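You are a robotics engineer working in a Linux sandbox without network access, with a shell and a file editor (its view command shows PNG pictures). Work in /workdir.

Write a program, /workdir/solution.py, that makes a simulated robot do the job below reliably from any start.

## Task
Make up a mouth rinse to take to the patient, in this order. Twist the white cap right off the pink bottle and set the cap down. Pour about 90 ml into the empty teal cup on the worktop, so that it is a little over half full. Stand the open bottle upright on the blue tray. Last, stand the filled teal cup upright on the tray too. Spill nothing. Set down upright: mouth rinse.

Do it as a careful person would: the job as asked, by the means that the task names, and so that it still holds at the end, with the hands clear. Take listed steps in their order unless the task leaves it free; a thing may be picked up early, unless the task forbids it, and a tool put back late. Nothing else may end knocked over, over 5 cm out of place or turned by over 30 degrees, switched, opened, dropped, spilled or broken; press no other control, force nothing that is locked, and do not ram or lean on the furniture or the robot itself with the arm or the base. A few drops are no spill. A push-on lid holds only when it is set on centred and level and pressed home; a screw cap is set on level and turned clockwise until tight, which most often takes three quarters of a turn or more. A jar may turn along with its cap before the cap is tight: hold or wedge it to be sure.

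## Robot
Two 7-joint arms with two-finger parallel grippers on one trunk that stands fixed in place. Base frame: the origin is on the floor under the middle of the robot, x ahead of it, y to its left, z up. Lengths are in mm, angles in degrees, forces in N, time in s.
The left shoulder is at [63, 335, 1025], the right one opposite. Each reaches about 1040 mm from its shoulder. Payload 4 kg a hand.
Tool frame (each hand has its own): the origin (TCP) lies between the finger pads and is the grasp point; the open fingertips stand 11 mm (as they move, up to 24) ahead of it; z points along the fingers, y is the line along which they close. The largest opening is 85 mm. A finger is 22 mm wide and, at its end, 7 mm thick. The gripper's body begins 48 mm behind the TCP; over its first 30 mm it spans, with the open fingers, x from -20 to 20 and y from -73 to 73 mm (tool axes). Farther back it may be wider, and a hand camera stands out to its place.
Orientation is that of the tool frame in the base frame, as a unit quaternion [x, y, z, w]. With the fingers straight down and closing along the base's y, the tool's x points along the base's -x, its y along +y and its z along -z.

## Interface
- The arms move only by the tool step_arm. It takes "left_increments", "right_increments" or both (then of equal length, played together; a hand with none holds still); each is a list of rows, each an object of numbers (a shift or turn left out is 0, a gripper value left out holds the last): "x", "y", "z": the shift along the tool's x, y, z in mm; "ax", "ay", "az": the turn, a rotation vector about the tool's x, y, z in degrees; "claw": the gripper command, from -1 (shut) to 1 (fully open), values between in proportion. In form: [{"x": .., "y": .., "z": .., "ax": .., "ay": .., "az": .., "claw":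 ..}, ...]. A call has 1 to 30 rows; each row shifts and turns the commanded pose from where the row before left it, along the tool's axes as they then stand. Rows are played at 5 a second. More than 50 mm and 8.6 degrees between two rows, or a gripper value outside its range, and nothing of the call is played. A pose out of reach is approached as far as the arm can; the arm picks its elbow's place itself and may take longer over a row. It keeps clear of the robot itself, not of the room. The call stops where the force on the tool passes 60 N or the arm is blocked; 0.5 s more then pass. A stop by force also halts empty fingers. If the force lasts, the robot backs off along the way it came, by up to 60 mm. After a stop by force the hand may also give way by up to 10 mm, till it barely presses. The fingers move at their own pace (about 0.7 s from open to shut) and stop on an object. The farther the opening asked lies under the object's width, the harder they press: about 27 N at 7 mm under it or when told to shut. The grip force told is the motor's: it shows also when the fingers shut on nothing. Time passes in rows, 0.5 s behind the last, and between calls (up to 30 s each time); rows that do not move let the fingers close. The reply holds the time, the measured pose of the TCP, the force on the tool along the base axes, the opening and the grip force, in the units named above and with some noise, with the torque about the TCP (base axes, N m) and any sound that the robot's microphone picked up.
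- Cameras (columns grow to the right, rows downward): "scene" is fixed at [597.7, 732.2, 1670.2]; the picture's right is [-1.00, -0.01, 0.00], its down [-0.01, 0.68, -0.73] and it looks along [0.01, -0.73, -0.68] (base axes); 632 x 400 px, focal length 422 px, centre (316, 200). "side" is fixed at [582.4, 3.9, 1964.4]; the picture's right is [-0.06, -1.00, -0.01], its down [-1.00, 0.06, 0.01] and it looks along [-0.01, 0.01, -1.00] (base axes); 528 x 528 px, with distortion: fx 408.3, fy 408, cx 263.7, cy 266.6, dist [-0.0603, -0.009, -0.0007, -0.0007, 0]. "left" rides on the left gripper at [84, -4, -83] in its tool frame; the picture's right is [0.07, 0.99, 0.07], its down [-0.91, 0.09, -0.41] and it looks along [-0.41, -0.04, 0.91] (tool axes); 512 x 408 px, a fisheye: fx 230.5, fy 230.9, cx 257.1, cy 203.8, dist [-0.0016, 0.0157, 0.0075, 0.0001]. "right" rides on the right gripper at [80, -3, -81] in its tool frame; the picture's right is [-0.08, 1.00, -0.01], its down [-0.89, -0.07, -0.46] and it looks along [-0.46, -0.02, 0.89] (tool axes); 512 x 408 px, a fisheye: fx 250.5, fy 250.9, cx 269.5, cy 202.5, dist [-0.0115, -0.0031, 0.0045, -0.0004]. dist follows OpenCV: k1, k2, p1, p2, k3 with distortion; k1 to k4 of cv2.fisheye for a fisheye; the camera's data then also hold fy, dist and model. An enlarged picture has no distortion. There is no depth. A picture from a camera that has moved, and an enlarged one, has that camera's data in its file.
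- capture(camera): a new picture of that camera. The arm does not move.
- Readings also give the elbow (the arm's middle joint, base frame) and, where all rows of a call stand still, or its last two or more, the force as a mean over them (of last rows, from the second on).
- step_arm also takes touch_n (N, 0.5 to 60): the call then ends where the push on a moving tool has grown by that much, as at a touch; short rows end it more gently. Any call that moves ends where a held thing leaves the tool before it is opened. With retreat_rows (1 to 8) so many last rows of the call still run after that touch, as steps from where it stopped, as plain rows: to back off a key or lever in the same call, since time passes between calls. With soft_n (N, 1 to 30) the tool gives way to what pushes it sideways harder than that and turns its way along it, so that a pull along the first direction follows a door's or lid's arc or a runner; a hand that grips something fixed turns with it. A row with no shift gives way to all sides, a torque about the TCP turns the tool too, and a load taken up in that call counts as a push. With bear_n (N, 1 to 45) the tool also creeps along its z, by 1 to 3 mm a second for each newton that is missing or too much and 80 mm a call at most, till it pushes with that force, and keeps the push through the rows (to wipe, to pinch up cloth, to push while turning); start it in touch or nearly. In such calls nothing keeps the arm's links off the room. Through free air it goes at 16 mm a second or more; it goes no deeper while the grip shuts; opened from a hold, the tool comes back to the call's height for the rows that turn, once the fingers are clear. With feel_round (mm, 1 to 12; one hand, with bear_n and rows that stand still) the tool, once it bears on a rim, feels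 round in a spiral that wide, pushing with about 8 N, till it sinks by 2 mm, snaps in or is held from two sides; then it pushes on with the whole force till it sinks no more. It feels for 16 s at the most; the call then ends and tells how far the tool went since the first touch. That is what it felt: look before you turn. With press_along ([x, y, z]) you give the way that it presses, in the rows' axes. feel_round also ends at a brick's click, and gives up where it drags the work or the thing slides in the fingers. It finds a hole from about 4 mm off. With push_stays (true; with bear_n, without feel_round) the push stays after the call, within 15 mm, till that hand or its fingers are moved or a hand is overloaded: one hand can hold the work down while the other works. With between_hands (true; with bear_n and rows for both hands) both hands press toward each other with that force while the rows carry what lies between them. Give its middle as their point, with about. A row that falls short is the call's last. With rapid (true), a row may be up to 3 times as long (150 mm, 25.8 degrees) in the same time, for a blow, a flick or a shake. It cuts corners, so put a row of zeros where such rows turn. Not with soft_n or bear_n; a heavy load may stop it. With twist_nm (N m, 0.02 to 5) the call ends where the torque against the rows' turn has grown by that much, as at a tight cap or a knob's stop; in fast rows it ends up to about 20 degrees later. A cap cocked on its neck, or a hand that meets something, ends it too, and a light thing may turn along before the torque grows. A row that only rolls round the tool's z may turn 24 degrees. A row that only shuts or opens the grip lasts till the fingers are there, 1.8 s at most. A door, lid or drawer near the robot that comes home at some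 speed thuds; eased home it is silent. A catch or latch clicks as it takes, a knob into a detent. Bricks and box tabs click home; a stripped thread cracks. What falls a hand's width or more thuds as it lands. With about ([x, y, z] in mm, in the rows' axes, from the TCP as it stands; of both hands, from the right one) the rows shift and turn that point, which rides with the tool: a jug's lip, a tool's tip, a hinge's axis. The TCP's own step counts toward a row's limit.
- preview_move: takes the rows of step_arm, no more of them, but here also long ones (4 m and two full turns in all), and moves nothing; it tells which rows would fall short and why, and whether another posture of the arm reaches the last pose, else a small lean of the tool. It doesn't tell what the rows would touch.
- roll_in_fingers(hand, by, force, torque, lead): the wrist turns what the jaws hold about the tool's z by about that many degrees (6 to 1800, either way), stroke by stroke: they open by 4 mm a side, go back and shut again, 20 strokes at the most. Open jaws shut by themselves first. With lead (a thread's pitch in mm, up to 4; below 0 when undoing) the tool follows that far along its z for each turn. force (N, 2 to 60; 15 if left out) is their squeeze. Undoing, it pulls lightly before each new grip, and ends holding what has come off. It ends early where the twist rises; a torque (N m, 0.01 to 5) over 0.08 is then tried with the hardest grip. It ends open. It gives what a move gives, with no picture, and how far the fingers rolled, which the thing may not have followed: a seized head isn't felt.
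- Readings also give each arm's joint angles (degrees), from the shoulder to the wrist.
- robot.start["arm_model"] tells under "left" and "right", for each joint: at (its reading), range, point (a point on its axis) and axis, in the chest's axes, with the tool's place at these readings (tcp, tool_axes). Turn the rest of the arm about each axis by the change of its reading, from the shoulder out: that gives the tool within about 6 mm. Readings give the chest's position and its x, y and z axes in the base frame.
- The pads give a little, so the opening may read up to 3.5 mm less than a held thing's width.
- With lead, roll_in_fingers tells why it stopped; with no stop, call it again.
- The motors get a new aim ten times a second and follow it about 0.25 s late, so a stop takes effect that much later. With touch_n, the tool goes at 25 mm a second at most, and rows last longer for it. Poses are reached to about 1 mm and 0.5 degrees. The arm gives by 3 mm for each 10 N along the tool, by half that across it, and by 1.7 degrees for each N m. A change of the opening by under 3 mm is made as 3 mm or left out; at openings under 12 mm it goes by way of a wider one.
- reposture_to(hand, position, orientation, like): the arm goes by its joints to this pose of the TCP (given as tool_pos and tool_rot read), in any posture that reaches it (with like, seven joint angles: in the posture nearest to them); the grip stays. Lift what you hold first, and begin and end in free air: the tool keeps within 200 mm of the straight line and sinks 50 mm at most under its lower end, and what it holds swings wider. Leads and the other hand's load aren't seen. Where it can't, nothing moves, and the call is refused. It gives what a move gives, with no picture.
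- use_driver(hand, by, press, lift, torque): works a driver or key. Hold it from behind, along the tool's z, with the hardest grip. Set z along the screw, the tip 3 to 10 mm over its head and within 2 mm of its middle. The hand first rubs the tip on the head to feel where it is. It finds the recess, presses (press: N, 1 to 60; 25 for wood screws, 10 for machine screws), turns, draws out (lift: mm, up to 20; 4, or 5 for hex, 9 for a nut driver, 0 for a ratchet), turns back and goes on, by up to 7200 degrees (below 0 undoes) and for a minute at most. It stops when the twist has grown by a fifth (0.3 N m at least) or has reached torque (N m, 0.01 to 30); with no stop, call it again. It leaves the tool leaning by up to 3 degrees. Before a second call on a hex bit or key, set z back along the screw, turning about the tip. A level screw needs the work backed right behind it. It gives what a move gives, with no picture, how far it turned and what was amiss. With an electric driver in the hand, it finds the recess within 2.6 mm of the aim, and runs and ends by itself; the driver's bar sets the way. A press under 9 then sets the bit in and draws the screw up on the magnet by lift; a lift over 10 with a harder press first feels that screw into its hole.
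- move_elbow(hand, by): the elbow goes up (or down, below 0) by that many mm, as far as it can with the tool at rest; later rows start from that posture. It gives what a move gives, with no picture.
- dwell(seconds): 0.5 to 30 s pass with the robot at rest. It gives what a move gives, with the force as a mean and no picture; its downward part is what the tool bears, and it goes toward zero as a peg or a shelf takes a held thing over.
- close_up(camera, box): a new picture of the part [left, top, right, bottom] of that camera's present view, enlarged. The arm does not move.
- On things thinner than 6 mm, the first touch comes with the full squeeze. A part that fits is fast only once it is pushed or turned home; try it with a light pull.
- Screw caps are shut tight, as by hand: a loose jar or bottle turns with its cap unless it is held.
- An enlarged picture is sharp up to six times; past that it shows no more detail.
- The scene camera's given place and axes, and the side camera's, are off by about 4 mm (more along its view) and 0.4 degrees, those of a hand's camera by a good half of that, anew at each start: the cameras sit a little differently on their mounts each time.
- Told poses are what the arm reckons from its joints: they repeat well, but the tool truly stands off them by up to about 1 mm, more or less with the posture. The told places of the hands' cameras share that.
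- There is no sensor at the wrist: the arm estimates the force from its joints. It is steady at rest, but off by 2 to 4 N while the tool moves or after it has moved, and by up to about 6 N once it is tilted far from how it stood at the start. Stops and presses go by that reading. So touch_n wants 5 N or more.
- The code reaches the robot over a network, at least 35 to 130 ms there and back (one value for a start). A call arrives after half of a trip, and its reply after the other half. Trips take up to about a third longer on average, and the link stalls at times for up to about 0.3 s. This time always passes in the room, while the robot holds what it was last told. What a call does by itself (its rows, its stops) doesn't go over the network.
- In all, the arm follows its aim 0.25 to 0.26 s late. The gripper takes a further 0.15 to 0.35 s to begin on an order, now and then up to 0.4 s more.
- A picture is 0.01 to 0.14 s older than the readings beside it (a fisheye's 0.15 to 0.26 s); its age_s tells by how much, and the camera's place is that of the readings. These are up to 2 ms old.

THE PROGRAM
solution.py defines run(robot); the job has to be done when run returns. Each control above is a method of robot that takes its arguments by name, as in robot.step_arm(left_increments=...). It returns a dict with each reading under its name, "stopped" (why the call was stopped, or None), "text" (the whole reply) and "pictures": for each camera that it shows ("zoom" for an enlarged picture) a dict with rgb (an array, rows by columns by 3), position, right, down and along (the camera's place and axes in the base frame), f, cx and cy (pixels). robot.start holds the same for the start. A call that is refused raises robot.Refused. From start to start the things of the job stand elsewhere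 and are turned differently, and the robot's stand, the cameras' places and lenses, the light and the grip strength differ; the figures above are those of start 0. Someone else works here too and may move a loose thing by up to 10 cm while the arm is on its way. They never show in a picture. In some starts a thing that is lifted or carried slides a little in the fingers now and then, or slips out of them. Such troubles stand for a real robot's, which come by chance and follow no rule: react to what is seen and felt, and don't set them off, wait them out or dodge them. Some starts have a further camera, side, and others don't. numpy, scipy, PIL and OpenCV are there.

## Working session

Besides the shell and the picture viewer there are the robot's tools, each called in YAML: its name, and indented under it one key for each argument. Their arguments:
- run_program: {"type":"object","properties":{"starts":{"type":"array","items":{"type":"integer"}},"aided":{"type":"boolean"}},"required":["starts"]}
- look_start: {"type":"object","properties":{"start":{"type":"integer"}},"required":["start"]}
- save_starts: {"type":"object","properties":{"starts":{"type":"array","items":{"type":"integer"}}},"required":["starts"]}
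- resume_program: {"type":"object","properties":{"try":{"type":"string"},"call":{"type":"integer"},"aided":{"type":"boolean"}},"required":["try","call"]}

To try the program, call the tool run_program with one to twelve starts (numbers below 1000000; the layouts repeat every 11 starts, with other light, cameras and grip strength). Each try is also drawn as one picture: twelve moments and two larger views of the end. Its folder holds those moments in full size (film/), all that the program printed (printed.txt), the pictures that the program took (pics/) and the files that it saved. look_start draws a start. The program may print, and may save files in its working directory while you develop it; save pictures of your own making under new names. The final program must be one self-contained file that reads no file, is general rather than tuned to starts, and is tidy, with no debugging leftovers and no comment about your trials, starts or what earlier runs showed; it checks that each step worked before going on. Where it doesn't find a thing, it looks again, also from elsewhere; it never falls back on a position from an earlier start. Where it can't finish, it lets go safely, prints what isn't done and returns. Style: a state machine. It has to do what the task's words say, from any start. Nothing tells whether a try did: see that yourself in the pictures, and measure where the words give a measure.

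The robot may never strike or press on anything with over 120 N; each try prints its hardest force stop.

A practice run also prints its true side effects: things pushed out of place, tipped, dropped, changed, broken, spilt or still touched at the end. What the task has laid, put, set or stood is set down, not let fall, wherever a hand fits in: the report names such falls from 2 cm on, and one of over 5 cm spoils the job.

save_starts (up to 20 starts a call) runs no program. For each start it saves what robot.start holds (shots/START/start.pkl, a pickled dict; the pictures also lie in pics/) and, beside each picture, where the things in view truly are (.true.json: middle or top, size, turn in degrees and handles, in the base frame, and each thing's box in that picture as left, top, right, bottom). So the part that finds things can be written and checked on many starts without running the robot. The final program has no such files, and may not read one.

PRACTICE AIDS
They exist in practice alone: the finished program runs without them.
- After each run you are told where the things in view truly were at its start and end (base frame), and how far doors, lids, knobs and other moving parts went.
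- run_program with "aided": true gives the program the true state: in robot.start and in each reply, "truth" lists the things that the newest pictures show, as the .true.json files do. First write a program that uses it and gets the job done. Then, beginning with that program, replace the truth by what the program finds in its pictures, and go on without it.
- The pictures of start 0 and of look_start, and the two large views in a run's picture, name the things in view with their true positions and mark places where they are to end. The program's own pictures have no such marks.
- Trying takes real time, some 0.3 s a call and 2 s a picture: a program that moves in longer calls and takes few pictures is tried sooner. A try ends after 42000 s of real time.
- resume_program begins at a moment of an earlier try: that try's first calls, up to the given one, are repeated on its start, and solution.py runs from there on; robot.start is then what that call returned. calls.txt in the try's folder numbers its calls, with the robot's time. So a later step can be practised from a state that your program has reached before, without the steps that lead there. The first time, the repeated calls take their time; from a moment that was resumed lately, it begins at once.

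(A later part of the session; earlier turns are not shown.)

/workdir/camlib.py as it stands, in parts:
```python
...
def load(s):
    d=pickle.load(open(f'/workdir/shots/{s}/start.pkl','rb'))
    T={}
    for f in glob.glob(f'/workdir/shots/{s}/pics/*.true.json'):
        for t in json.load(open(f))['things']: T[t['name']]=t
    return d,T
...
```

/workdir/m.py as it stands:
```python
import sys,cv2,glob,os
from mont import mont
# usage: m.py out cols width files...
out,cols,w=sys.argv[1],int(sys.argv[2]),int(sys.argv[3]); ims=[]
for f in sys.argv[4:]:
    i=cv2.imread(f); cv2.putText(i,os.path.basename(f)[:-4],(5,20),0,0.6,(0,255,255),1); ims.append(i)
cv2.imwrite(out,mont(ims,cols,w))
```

run_program:
  starts: [9]
  aided: true

```text
start 9: the program ran to its end; ended at 399 s after 342 calls; force stops 0; side effects: st rinse cup broken; picture: runs/012_start9/film.png
truly, at the start (base frame, mm): mouth rinse bottle middle [756.0, -6.0, 954.0], turned -51.0 degrees; rinse cup middle [743.0, -335.0, 900.0], turned 34.0 degrees; instrument tray middle [777.0, 395.0, 869.0], turned -26.0 degrees; lid middle [756.0, -6.0, 1043.0], turned -51.0 degrees
truly, at the end (base frame, mm): mouth rinse bottle middle [827.0, 354.0, 958.0], turned -20.0 degrees; rinse cup middle [746.0, -337.0, 900.0], turned 36.0 degrees; instrument tray middle [777.0, 395.0, 869.0], turned -26.0 degrees; lid middle [631.0, -471.0, 868.0], turned 90.0 degrees
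truly, parts that move: surgical motor test button slides from 0 (shut) to 3 (open) mm: -0 at the start, -0 to -0 on the way, -0 at the end; deep cabinet top drawer slides from 0 (shut) to 360 (open) mm: 0 at the start, 0 to 0 on the way, 0 at the end; exam trolley top drawer slides from 0 (shut) to 310 (open) mm: 0 at the start, 0 to 0 on the way, 0 at the end; exam trolley fourth drawer slides from 0 (shut) to 310 (open) mm: 0 at the start, 0 to 0 on the way, 0 at the end
CUP_TO_TRAY: the right hand was stopped: stopped in row 2 (right hand): the held thing left the tool; the commanded pose is now the measured one
Letting go: the cup has slipped
CUP_TO_TRAY: the fingers did not close on the cup
CUP_TO_TRAY: the cup is not between the fingers
CUP_TO_TRAY: the cup is not between the fingers
CUP_TO_TRAY: the cup is not between the fingers
CUP_TO_TRAY: the cup is not between the fingers
Not done: standing the cup on the tray
```

```bash
cd /workdir; tail -n +9 runs/012_start9/log.txt | head -60 | cut -c1-220
```

```text
[ 41.8 #39]   seen [-1.2 -0.8 81. ] p10.0 sh0.96 had [ 0.   0.  80.4] p10.0 w 85.3 0.2  believed-true [0.5 0.8] z -1.1 tilt 0
[ 43.7 #41]   seen [-2.2 -1.8 81.7] p10.0 sh0.94 had [ 0.   0.  80.4] p10.0 w 68.4 87.3  believed-true [-0.8  0.9] z -0.5 tilt 0
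[ 45.0 #44]   seen [-2.  -1.9 81.6] p10.0 sh0.94 had [ 0.   0.  80.4] p10.0 w 68.4 86.3 ri:0.3/0.91  believed-true [-0.9  0.9] z 0.3 tilt 1
[ 48.5 #47]   seen [-2.4 -2.  81.5] p10.0 sh0.94 had [ 0.   0.  80.4] p10.0 w 68.4 87.1 ri:0.2/0.82  believed-true [-0.9  1. ] z 0.3 tilt 0
[ 52.2 #51]   touch True dz 1.5 [1.8, -1.5, 1.2]
[ 52.2 #51] == uncap
[ 90.6 #58] STOP roll_in_fingers it has come off its thread and is still held
[ 90.6 #58] roll ['fingers rolled: -350.0', 'strokes: 3', 'stopped: it has come off its thread and is still held'] [[1.3, -0.6, -2.8], [-0.7, 0.7, 2.1]]
[ 98.8 #61] == lay_cap
[106.3 #63]   touch True dz 0.6 [0.0, 1.0, 1.8]
[119.7 #69] == offer
[119.7 #71]  leg bottle left h80 (630,-170,873|-40) (824,-237,873|-40) > (824,-237,871|-40)
[121.6 #74]   seen [-2.3 -1.8 81.7] p10.0 sh0.96 had [ 0.   0.  80.4] p10.0 w 68.4 86.6 ri:0.2/0.85  believed-true [-1.   0.7] z 0.7 tilt 0
[125.0 #77]   seen [-2.  -1.5 81.4] p10.0 sh0.94 had [ 0.   0.  80.4] p10.0 w 68.4 86.3 ri:0.4/0.89  believed-true [-0.8  0.8] z -0.3 tilt 0
[125.0 #79] == pour
[129.4 #82]  loc cup [ 743.4 -333.4  858.4] s1.014 ri:0.79  err [0.4 1.6] foot -1.6 top 0.1 tilt 0
[131.6 #87]  loc cup [ 744.4 -334.3  857.8] s1.016 sc:0.58 si:0.78 le:0.81 ri:0.83  err [1.4 0.7] foot -2.2 top -0.4 tilt 0
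[131.6 #89]   seen [-1.7 -1.7 82.2] p10.0 sh0.94 had [ 0.   0.  80.4] p10.0 w 67.9 86.3 ri:0.3/0.88  believed-true [-0.9  0.7] z 0.1 tilt 0
[136.9 #92]   seen [-2.3 -1.7 82.2] p10.0 sh0.92 had [ 0.   0.  80.4] p10.0 w 67.9 86.4 sc:-0.2/1.00  believed-true [-1.9 -0.8] z 34.5 tilt 49
[188.2 #175]  pour 84.2:0 86.3:9 87.3:17 89.1:8 90.5:20 92.2:38 92.2:61 78.7:78 80.3:78 81.6:78 83.0:78 84.8:78 86.1:78 87.9:78 88.9:78 90.7:77 91.9:80 78.4:91
[200.3 #179] == bottle_to_tray
[200.3 #181]  leg bottle left h80 (825,-237,887|-39) (825,355,887|0) > (825,355,862|0)
[203.8 #184]   seen [-1.8 -1.6 82.5] p10.0 sh0.94 had [ 0.   0.  80.4] p10.0 w 67.9 85.0 ri:0.4/0.87  believed-true [-1.1  0.8] z 0.4 tilt 0
[212.1 #188]   seen [-2.3 -1.7 82.6] p10.0 sh0.96 had [ 0.   0.  80.4] p10.0 w 67.9 85.3 ri:1.3/0.86  believed-true [-1.  -0.1] z 0.2 tilt 0
[215.9 #192]   touch True dz 1.9 [2.2, -2.2, 1.5]
[220.9 #195]  loc bottle [828.6 356.3 861.8] s1.008 le:0.64  err [1.6 2.3] foot -2.2 top -0.7 tilt 0
[220.9 #195] == cup_to_tray
[220.9 #198]  leg cup right h43 (744,-334,887|0) (716,408,887|40) > (716,408,862|40)
[237.6 #204]  loc cup [ 744.2 -334.7  857.7] s1.016 ri:0.80  err [1.2 0.3] foot -2.3 top -0.4 tilt 0
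[240.3 #206]  loc cup [ 744.1 -334.9  858.1] s1.015 ri:0.84  err [1.1 0.1] foot -1.9 top -0.1 tilt 0
[242.7 #208]   seen [-6.9  0.1 44.2] p22.0 sh0.82 had [-8.   0.  43.7] p22.0 w 84.7 0.0  believed-true [1.4 0.4] z -2.0 tilt 0
[246.5 #210] STOP step_arm stopped in row 3 (right hand): the held thing left the tool; the commanded pose is now the measured one
[246.5 #210] SOUND heard: crack
[249.3 #213]   seen None sh0.37 had [-8.   0.  43.7] p22.0 w 40.3 43.1  believed-true [-1.9  0.6] z -1.6 tilt 0
[250.2 #214] STOP step_arm stopped in row 2 (right hand): the held thing left the tool; the commanded pose is now the measured one
[250.2 #216]   seen None sh0.38 had [-8.   0.  43.7] p22.0 w 45.5 0.0 le:1.8/0.82  believed-true [-2.6  0.6] z 9.5 tilt 0
[255.9 #223]  loc cup [ 744.9 -332.8  858.5] s1.009 ri:- sc:0.72 si:0.50 le:0.85 ri:-  err [-1.1  2.2] foot -1.5 top -1.2 tilt 0
[262.9 #225] == cup_to_tray
[262.9 #228]  leg cup right h43 (745,-333,887|0) (716,408,887|40) > (716,408,863|40)
[272.1 #236]  loc cup [ 745.  -333.   858.8] s1.004 ri:- sc:0.76 si:0.45 le:0.87 ri:-  err [-1.  2.] foot -1.2 top -1.2 tilt 0
[275.5 #238]  loc cup [ 749.6 -339.1  858.8] s1.004 ri:0.44  err [ 3.6 -4.1] foot -1.2 top -1.3 tilt 0
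[277.9 #240]   seen [-6.3 -9.8 48.6] p22.0 sh0.47 had [-8.   0.  43.4] p22.0 w 85.3 0.1  believed-true [ 3.9 -3.9] z -1.3 tilt 0
[284.4 #245]   seen None sh0.34 had [-8.   0.  43.4] p22.0 w 45.2 0.1  believed-true [ 3.7 -1.9] z -1.3 tilt 0
[289.9 #252]  loc cup [ 746.1 -337.2  859.3] s0.998 ri:- sc:0.81 si:0.48 le:0.84 ri:-  err [ 0.1 -0.2] foot -0.7 top -1.2 tilt 0
[296.8 #254] == cup_to_tray
[296.8 #257]  leg cup right h42 (746,-337,888|0) (716,407,888|40) > (716,407,863|40)
[306.0 #265]  loc cup [ 746.  -337.   859.6] s0.995 ri:- sc:0.71 si:0.51 le:0.83 ri:-  err [-0. -0.] foot -0.4 top -1.2 tilt 0
[309.4 #271]  loc cup [ 746.  -336.9  859.9] s0.990 ri:- sc:0.77 si:0.50 le:0.85 ri:-  err [-0.   0.1] foot -0.1 top -1.3 tilt 0
[312.4 #273]   seen [-18.7  -0.9  65.4] p22.0 sh0.44 had [-8.   0.  42.9] p22.0 w 85.3 0.1  believed-true [-0.2 -0.4] z 1.2 tilt 0
[322.3 #276] == cup_to_tray
[322.3 #279]  leg cup right h42 (746,-337,889|0) (716,407,889|40) > (716,407,864|40)
[331.4 #287]  loc cup [ 745.9 -336.8  860.2] s0.986 ri:- sc:0.80 si:0.52 le:0.85 ri:-  err [-0.1  0.2] foot 0.2 top -1.3 tilt 0
[334.8 #293]  loc cup [ 745.8 -336.7  860.4] s0.983 ri:- sc:0.82 si:- le:0.83 ri:-  err [-0.2  0.3] foot 0.4 top -1.4 tilt 0
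[337.9 #295]   seen None sh0.39 had [-8.   0.  42.6] p22.0 w 85.3 0.1  believed-true [ 0.3 -0.1] z 0.1 tilt 0
[348.0 #298] == cup_to_tray
[348.0 #301]  leg cup right h42 (746,-337,889|0) (716,407,889|40) > (716,407,864|40)
[357.0 #309]  loc cup [ 745.8 -336.8  860.5] s0.981 ri:- sc:0.77 si:0.47 le:0.86 ri:-  err [-0.2  0.2] foot 0.5 top -1.4 tilt 0
[360.5 #315]  loc cup [ 745.8 -336.8  860.8] s0.978 ri:- sc:0.83 si:0.49 le:0.84 ri:-  err [-0.2  0.2] foot 0.8 top -1.4 tilt 0
[363.6 #317]   seen [-18.8  -0.7  62.3] p22.0 sh0.43 had [-8.   0.  42.3] p22.0 w 85.3 0.0  believed-true [0.1 0.1] z 0.8 tilt 0
[373.4 #320] == cup_to_tray
```

```bash
cd /workdir && cat > rd.py <<'E'
import pickle,sys,glob
st,rec=pickle.load(open(glob.glob(f'runs/{sys.argv[1]}/replies.pkl')[0],'rb'))
for i in range(int(sys.argv[2])-1,int(sys.argv[3])):
    c,k,r=rec[i]
    if 'time_s' not in r: print(i+1,c,k); continue
    h=k.get('hand') or next((x.split('_')[0] for x in k if 'incr' in x),'left'); rows=k.get(h+'_increments',[])
    print(i+1,c,h,len(rows),[round((x['claw']+1)*42.5,1) for x in rows if 'claw' in x],'t',r['time_s'],r[h+'_tool_pos'],'w',r[h+'_width'],r[h+'_grip_force'],'F',r[h+'_ft_force'],r[h+'_joint angles'] if len(sys.argv)>4 else '',r['stopped'] or '')
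E
python rd.py 012_start9 207 214; grep -h "^grip" runs/008_start9/printed.txt runs/006_start9/printed.txt runs/007_start9/printed.txt| sed 's/err.*w / w /; s/ q .*STOP/ STOP/'; cat exp/e6.py | head -30; python m.py viz/b.png 3 512 $(ls runs/012_start9/pics/*right.png | sed -n '4,9p')
```

```text
207 step_arm right 8 [] t 242.7 [736.4, -334.6, 901.7] w 84.7 0.0 F [-0.8, 1.7, 1.3]  
208 capture {'camera': 'right'}
209 step_arm right 3 [57.9] t 244.6 [736.2, -335.1, 901.6] w 58.0 0.1 F [-0.2, 2.0, 0.8]  
210 step_arm right 3 [53.6] t 246.5 [736.3, -334.2, 901.2] w 55.1 0.1 F [0.8, 3.2, 2.6]  stopped in row 3 (right hand): the held thing left the tool; the commanded pose is now the measured one
211 step_arm right 3 [49.4] t 248.1 [736.3, -334.3, 901.3] w 49.3 0.0 F [0.6, 3.0, 2.4]  
212 step_arm right 3 [45.0] t 249.3 [736.1, -334.4, 902.1] w 40.3 43.1 F [0.3, 3.2, 4.1]  
213 capture {'camera': 'right'}
214 step_arm right 5 [] t 250.2 [735.4, -334.4, 913.2] w 45.5 0.0 F [1.9, 1.4, 0.0]  stopped in row 2 (right hand): the held thing left the tool; the commanded pose is now the measured one
grip 62 t 250.2 right [ 740.9 -338.4  901.6]  w 62.3 0.1 STOP None
grip 58.5 t 251.4 right [ 740.9 -338.3  901.6]  w 58.3 0.3 STOP None
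grip 55.4 t 252.6 right [ 740.8 -338.3  901.8]  w 56.0 3.6 STOP None
grip 52.3 t 254.2 right [ 740.6 -338.4  902.1]  w 52.8 7.1 STOP None
grip 85 t 265.1 right [ 741.4 -139.   902.1]  w 85.3 0.1 STOP None
grip 85 t 238.2 left [716.6 423.7 944. ]  w 85.3 0.1 STOP None
grip 85 t 244.1 right [ 647.4 -369.9 1017.2]  w 85.3 0.0 STOP None
grip 66 t 249.4 right [ 744.1 -337.8  909.3]  w 66.4 0.1 STOP None
grip 62 t 251.0 right [ 744.2 -337.8  909.3]  w 62.3 0.1 STOP None
grip 58 t 252.4 right [ 744.1 -338.2  910.1]  w 57.1 7.6 STOP None
grip 54 t 254.0 right [ 743.9 -338.3  910.6]  w 54.5 8.9 STOP None
grip 50 t 255.6 right [ 743.9 -338.1  911.1]  w 50.5 11.1 STOP None
grip 85 t 273.6 right [831.  345.8 915.9]  w 84.7 0.1 STOP None
grip 85 t 36.0 left [ 699.7  150.3 1190.3]  w 85.3 0.1 STOP None
grip 58 t 37.8 left [ 699.7  150.2 1190.3]  w 58.3 0.0 STOP None
grip 30 t 39.8 left [ 699.7  150.2 1190.3]  w 30.4 0.0 STOP None
grip 30 t 44.8 left [ 699.8  150.5 1189.8]  w 30.4 0.0 STOP None
grip 58 t 46.7 left [ 699.8  150.5 1189.8]  w 58.3 0.0 STOP None
grip 69 t 48.4 left [ 699.8  150.5 1189.8]  w 69.3 0.1 STOP None
grip 85 t 50.1 left [ 699.8  150.5 1189.8]  w 85.3 0.1 STOP None
def run(robot):
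    b=Bot(robot); z0=860
    C=np.array([744.5,-338,860.])
    R=aim(15,15); G=C+UP*42-aim(15,0)[:,2]*4
    b.go('right',G-R[:,2]*90+UP*20,R,tag='pre')
    b.go('right',G-R[:,2]*60,R,tag='pre')
    b.go('right',G,v=12,tag='in')
    c=robot.capture(camera='right')['pictures']['right']
    for w in (62,58.5,55.4,52.3): b.grip('right',w)
    c=robot.capture(camera='right')['pictures']['right']
    b.go('right',G+UP*35,v=6,tag='lift')
    r=robot.capture(camera='right'); print(r['truth'][:2])
    b.go('right',G+[0,200,35],v=15,tag='carry')
    r=robot.capture(camera='right'); print(r['truth'][:2])
    b.go('right',G+[0,200,-8],v=3,touch_n=5,tag='down')
    b.grip('right',85)
    b.go('right',b.cmd['right'][0]-R[:,2]*100,tag='out')
```

View /workdir/viz/b.png

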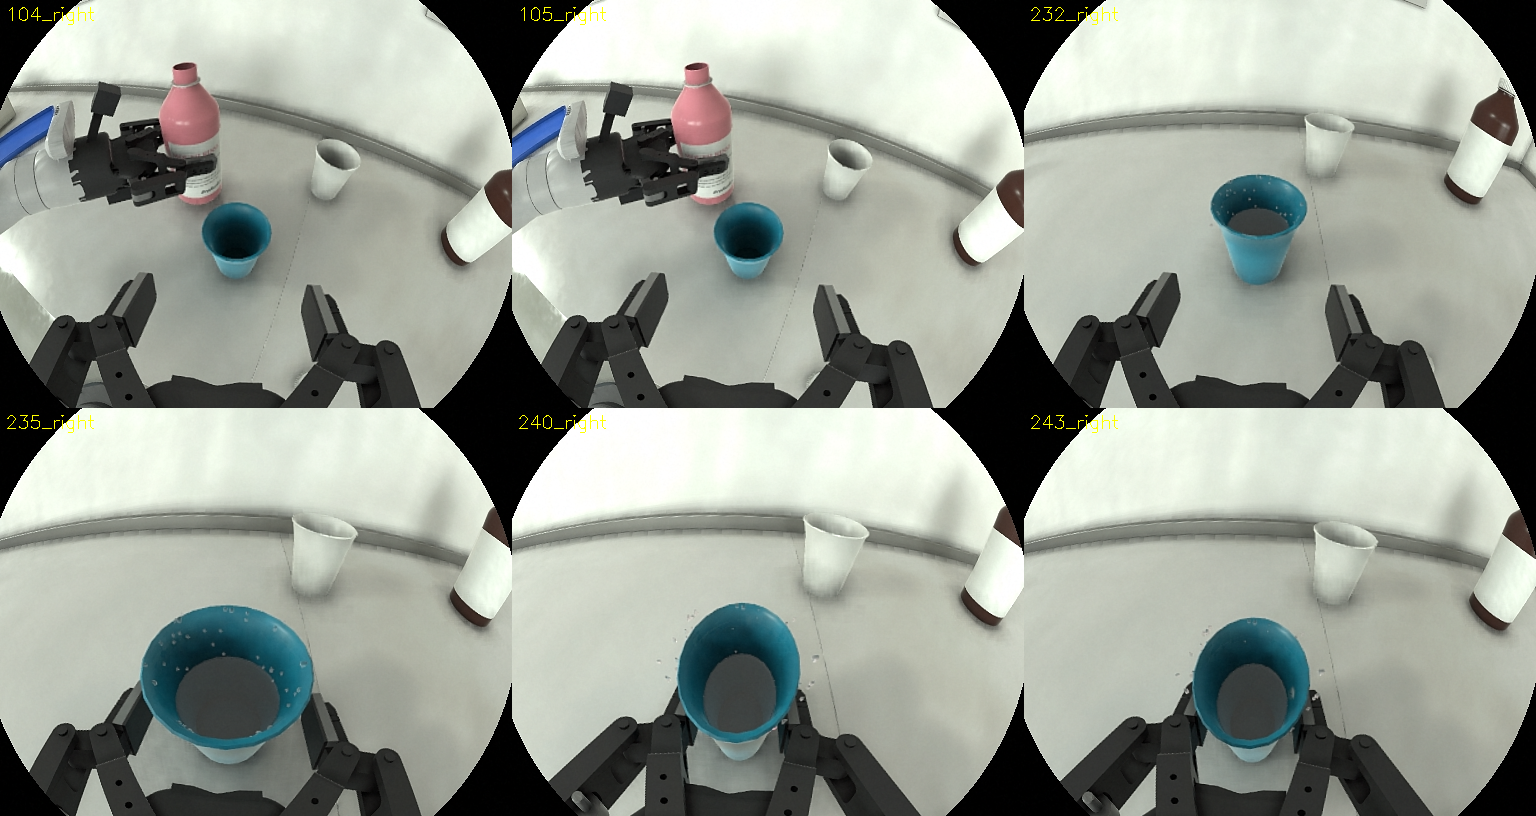

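```bash
cd /workdir; cat > exp/e9.py <<'E'
def run(robot):
    def g(w):
        r=robot.step_arm(right_increments=[{'claw':w/42.5-1},{},{}]); c='crack' in r['text']
        print('%.1f->%.1f:%.1f%s'%(w,r['right_width'],r['right_grip_force'],' CRACK' if c else ''),r['right_ft_force'],end=' | '); return c
    for w in (58,57,56,55):
        if g(66) or g(w+3.05) or g(w): return
        print()
    for w in (58,57,56,55):
        if g(66) or g(w+3.05) or g(w) or g(w-3.05): return
        print()
    for w in (48.9,45.8,42.7):
        if g(w): return
E
cp exp/e9.py solution.py; grep -n "^20[7-9] " runs/012_start9/calls.txt
```

```text
207:207 242.7 s step_arm
208:208 242.8 s capture
209:209 244.6 s step_arm
```

resume_program:
  try: "012_start9"
  call: 208

```text
start 9: the program ran to its end; ended at 277 s after 24 calls; force stops 0; side effects: st rinse cup broken; the hand isn't clear of st rinse cup; picture: runs/013_start9/film.png
truly, at the start (base frame, mm): mouth rinse bottle middle [756.0, -6.0, 954.0], turned -51.0 degrees; rinse cup middle [743.0, -335.0, 900.0], turned 34.0 degrees; instrument tray middle [777.0, 395.0, 869.0], turned -26.0 degrees; lid middle [756.0, -6.0, 1043.0], turned -51.0 degrees
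truly, at the end (base frame, mm): mouth rinse bottle middle [827.0, 354.0, 958.0], turned -20.0 degrees; rinse cup middle [744.0, -335.0, 900.0], turned 34.0 degrees; instrument tray middle [777.0, 395.0, 869.0], turned -26.0 degrees; lid middle [631.0, -471.0, 868.0], turned 90.0 degrees; rinse cup middle [920.0, -418.0, 900.0], turned -88.0 degrees; deep cabinet top drawer middle [693.0, -131.0, 585.0], slid to 0.0 (shut 0.0, open 360.0); hypochlorite bottle middle [911.0, -706.0, 972.0], turned -172.0 degrees; alginate tub middle [620.0, -603.0, 561.0], turned -146.0 degrees
truly, parts that move: surgical motor test button slides from 0 (shut) to 3 (open) mm: -0 at the start, -0 to -0 on the way, -0 at the end; deep cabinet top drawer slides from 0 (shut) to 360 (open) mm: 0 at the start, 0 to 0 on the way, 0 at the end; exam trolley top drawer slides from 0 (shut) to 310 (open) mm: 0 at the start, 0 to 0 on the way, 0 at the end; exam trolley fourth drawer slides from 0 (shut) to 310 (open) mm: 0 at the start, 0 to 0 on the way, 0 at the end
66.0->66.1:0.2 [-0.5, 1.4, 0.7] | 61.0->60.9:0.1 [-0.5, 1.3, 0.7] | 58.0->58.0:0.1 [-0.5, 1.4, 0.6] | 
66.0->66.1:0.1 [-0.4, 1.4, 0.7] | 60.0->60.0:0.2 [-0.7, 1.2, 0.6] | 57.0->56.8:0.0 [-0.6, 1.3, 0.5] | 
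66.0->66.1:0.1 [-0.6, 1.5, 0.6] | 59.0->58.9:0.1 [-0.7, 1.4, 0.6] | 56.0->56.0:0.0 [-0.5, 1.6, 0.5] | 
66.0->66.1:0.1 [-0.5, 1.5, 0.3] | 58.0->58.0:0.0 [-0.7, 1.5, 0.4] | 55.0->55.1:1.0 [-0.5, 1.5, 0.3] | 
66.0->66.1:0.0 [-0.6, 1.5, 0.3] | 61.0->61.2:0.4 [-0.6, 1.6, 0.4] | 58.0->58.0:0.1 [-0.5, 1.6, 0.4] | 55.0->55.1:0.2 [-0.6, 1.5, 0.4] | 
66.0->66.1:0.0 [-0.5, 1.7, 0.3] | 60.0->60.0:0.2 [-0.6, 1.7, 0.4] | 57.0->57.1:0.0 [-0.5, 1.7, 0.2] | 54.0->54.5:1.1 [-0.6, 1.7, 0.6] | 
66.0->66.4:0.0 [-0.4, 1.6, 0.4] | 59.0->59.2:0.4 [-0.7, 1.6, 0.4] | 56.0->56.3:0.0 [-0.6, 1.6, 0.4] | 53.0->52.8:0.0 CRACK [-0.4, 2.2, 1.0] |
```

```bash
cd /workdir && ls && cat mk.sh && wc -l src/* && cat exp/base.py && cat exp/e9.py
```

```text
camlib.py
dev.py
exp
g.py
m.py
mk.sh
mont.py
pics
rd.py
rect.py
replay.py
runs
shots
solution.py
src
start0
tg.py
tp.py
tv.py
viz
#!/bin/bash
# mk.sh [dev]: builds solution.py; with "dev" the debug tail is appended and prints go to log.txt in the run folder
cd /workdir; python - "$@" <<'P'
import glob,sys
s='\n\n\n'.join(open(f).read().strip('\n') for f in sorted(glob.glob('src/*.py')))+'\n'
for extra in sys.argv[1:]: s+=open(extra+'.py').read()
open('solution.py','w').write(s); compile(s,'solution.py','exec'); print(s.count('\n'),'lines')
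P
  136 src/a_head.py
  427 src/b_vision.py
   82 src/c_arm.py
  415 src/d_plan.py
   93 src/e_rig.py
  249 src/f_worker.py
  277 src/g_job.py
 1679 total
import numpy as np, cv2, time
from scipy.spatial.transform import Rotation as Rot
UP=np.array([0,0,1.])
def rot(axis,deg):
    a=np.asarray(axis,float); return Rot.from_rotvec(a/np.linalg.norm(a)*np.radians(deg)).as_matrix()
def aim(az,pitch):
    a,p=np.radians([az,pitch])
    z=np.array([np.cos(a)*np.cos(p),np.sin(a)*np.cos(p),-np.sin(p)])
    x=np.array([np.cos(a)*np.sin(p),np.sin(a)*np.sin(p),np.cos(p)])
    return np.stack([x,np.cross(z,x),z],1)
class Kin:
    def __init__(s,m,chest,axes):
        A=np.array(axes).T
        s.q0=np.array(m['at']); s.rng=np.array(m['range'])
        s.pt=np.array(m['point'])@A.T+chest; s.ax=np.array(m['axis'])@A.T
        s.tcp=A@np.array(m['tcp'])+chest; s.R=A@np.array(m['tool_axes']).T
    def fk(s,q):
        R=np.eye(3); t=np.zeros(3); P=[];Ax=[]
        for i in range(7):
            P.append(R@s.pt[i]+t); Ax.append(R@s.ax[i])
            Ri=rot(s.ax[i],q[i]-s.q0[i]); t=t+R@(s.pt[i]-Ri@s.pt[i]); R=R@Ri
        return R@s.tcp+t,R@s.R,np.array(P),np.array(Ax)
    def ik(s,p,R,q):
        q=np.array(q,float)
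        for it in range(200):
            p0,R0,P,A=s.fk(q)
            e=np.r_[(p-p0)/300,Rot.from_matrix(R@R0.T).as_rotvec()]
            if np.linalg.norm(e)<1e-3: return q
            J=np.r_[np.cross(A,p0-P).T/300,A.T]
            d=J.T@np.linalg.solve(J@J.T+1e-3*np.eye(6),e); d*=min(1,0.2/abs(d).max())
            q=np.clip(q+np.degrees(d),s.rng[:,0],s.rng[:,1])
        return None
class Bot:
    def __init__(s,robot):
        s.r=robot; s.last=robot.start; s.cmd={h:s.pose(h) for h in('left','right')}
    def pose(s,h): return np.array(s.last[h+'_tool_pos']),Rot.from_quat(s.last[h+'_tool_rot']).as_matrix()
    def show(s,tag,h):
        l=s.last; p,R=s.pose(h); pc,Rc=s.cmd[h]
        print(tag,'t',l['time_s'],h,p,'err',(p-pc).round(1),np.degrees(Rot.from_matrix(R@Rc.T).as_rotvec()).round(2),'F',l[h+'_ft_force'],'T',l[h+'_ft_torque'],'w',l[h+'_width'],l[h+'_grip_force'],'q',l[h+'_joint angles'],'el',l[h+'_elbow'],'STOP',l['stopped'])
    def path(s,h,poses,v=30,w=6,claw=None,tag='',**kw):
        p,R=s.cmd[h]; rows=[]
        for p1,R1 in poses:
            rv=Rot.from_matrix(R1@R.T).as_rotvec()
            n=max(1,int(np.ceil(max(np.linalg.norm(p1-p)/v,np.degrees(np.linalg.norm(rv))/w))))
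            dp=(p1-p)/n; dR=Rot.from_rotvec(rv/n).as_matrix()
            for i in range(n):
                d=R.T@dp; a=np.degrees(R.T@rv/n)
                rows.append(dict(zip(['x','y','z','ax','ay','az'],map(float,np.r_[d,a]))))
                if claw is not None: rows[-1]['claw']=claw
                R=dR@R
            p,R=p1,R1
        for i in range(0,len(rows),30):
            s.last=s.r.step_arm(**{h+'_increments':rows[i:i+30]},**kw)
            if s.last['stopped']: break
        s.cmd[h]=(p,R); s.show(tag,h)
        if s.last['stopped']: s.cmd[h]=s.pose(h)
    def go(s,h,p,R=None,**kw): s.path(h,[(np.array(p,float),s.cmd[h][1] if R is None else R)],**kw)
    def grip(s,h,w):
        s.last=s.r.step_arm(**{h+'_increments':[{'claw':w/42.5-1},{},{}]}); s.show('grip %s'%w,h)
    def repo(s,h,p,R,like=None):
        kw={} if like is None else {'like':list(map(float,like))}
        s.last=s.r.reposture_to(hand=h,position=list(map(float,p)),orientation=list(map(float,Rot.from_matrix(R).as_quat())),**kw)
        s.cmd[h]=(np.array(p,float),R); s.show('repo',h)
def truth(rep): 
    t=rep['truth']; t=t['things'] if isinstance(t,dict) else t
    return {x['name']:x for x in t}
def project(c,P):
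    P=np.asarray(P,float); d=P-np.asarray(c['position'])
    x=d@np.asarray(c['right']); y=d@np.asarray(c['down']); z=d@np.asarray(c['along'])
    m=c.get('model'); k=c.get('dist')
    if m=='fisheye':
        r=np.hypot(x,y)+1e-9; t=np.arctan2(r,z); td=t*(1+k[0]*t**2+k[1]*t**4+k[2]*t**6+k[3]*t**8)
        a=x/r*td; b=y/r*td
    else:
        a=x/z; b=y/z
        if m=='radial':
            r2=a*a+b*b; s=1+k[0]*r2+k[1]*r2**2+k[4]*r2**3
            a,b=a*s+2*k[2]*a*b+k[3]*(r2+2*a*a), b*s+k[2]*(r2+2*b*b)+2*k[3]*a*b
    return np.stack([c['cx']+c['f']*a,c['cy']+c.get('fy',c['f'])*b],-1)
def zoom(robot,cam,c,P,rad):
    u=project(c,P); r=rad*c['f']/np.linalg.norm(np.asarray(P)-c['position'])
    H,W=c['rgb'].shape[:2]
    return robot.close_up(camera=cam,box=[int(max(0,u[0]-r)),int(max(0,u[1]-r)),int(min(W,u[0]+r)),int(min(H,u[1]+r))])
def run(robot):
    def g(w):
        r=robot.step_arm(right_increments=[{'claw':w/42.5-1},{},{}]); c='crack' in r['text']
        print('%.1f->%.1f:%.1f%s'%(w,r['right_width'],r['right_grip_force'],' CRACK' if c else ''),r['right_ft_force'],end=' | '); return c
    for w in (58,57,56,55):
        if g(66) or g(w+3.05) or g(w): return
        print()
    for w in (58,57,56,55):
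        if g(66) or g(w+3.05) or g(w) or g(w-3.05): return
        print()
    for w in (48.9,45.8,42.7):
        if g(w): return
```

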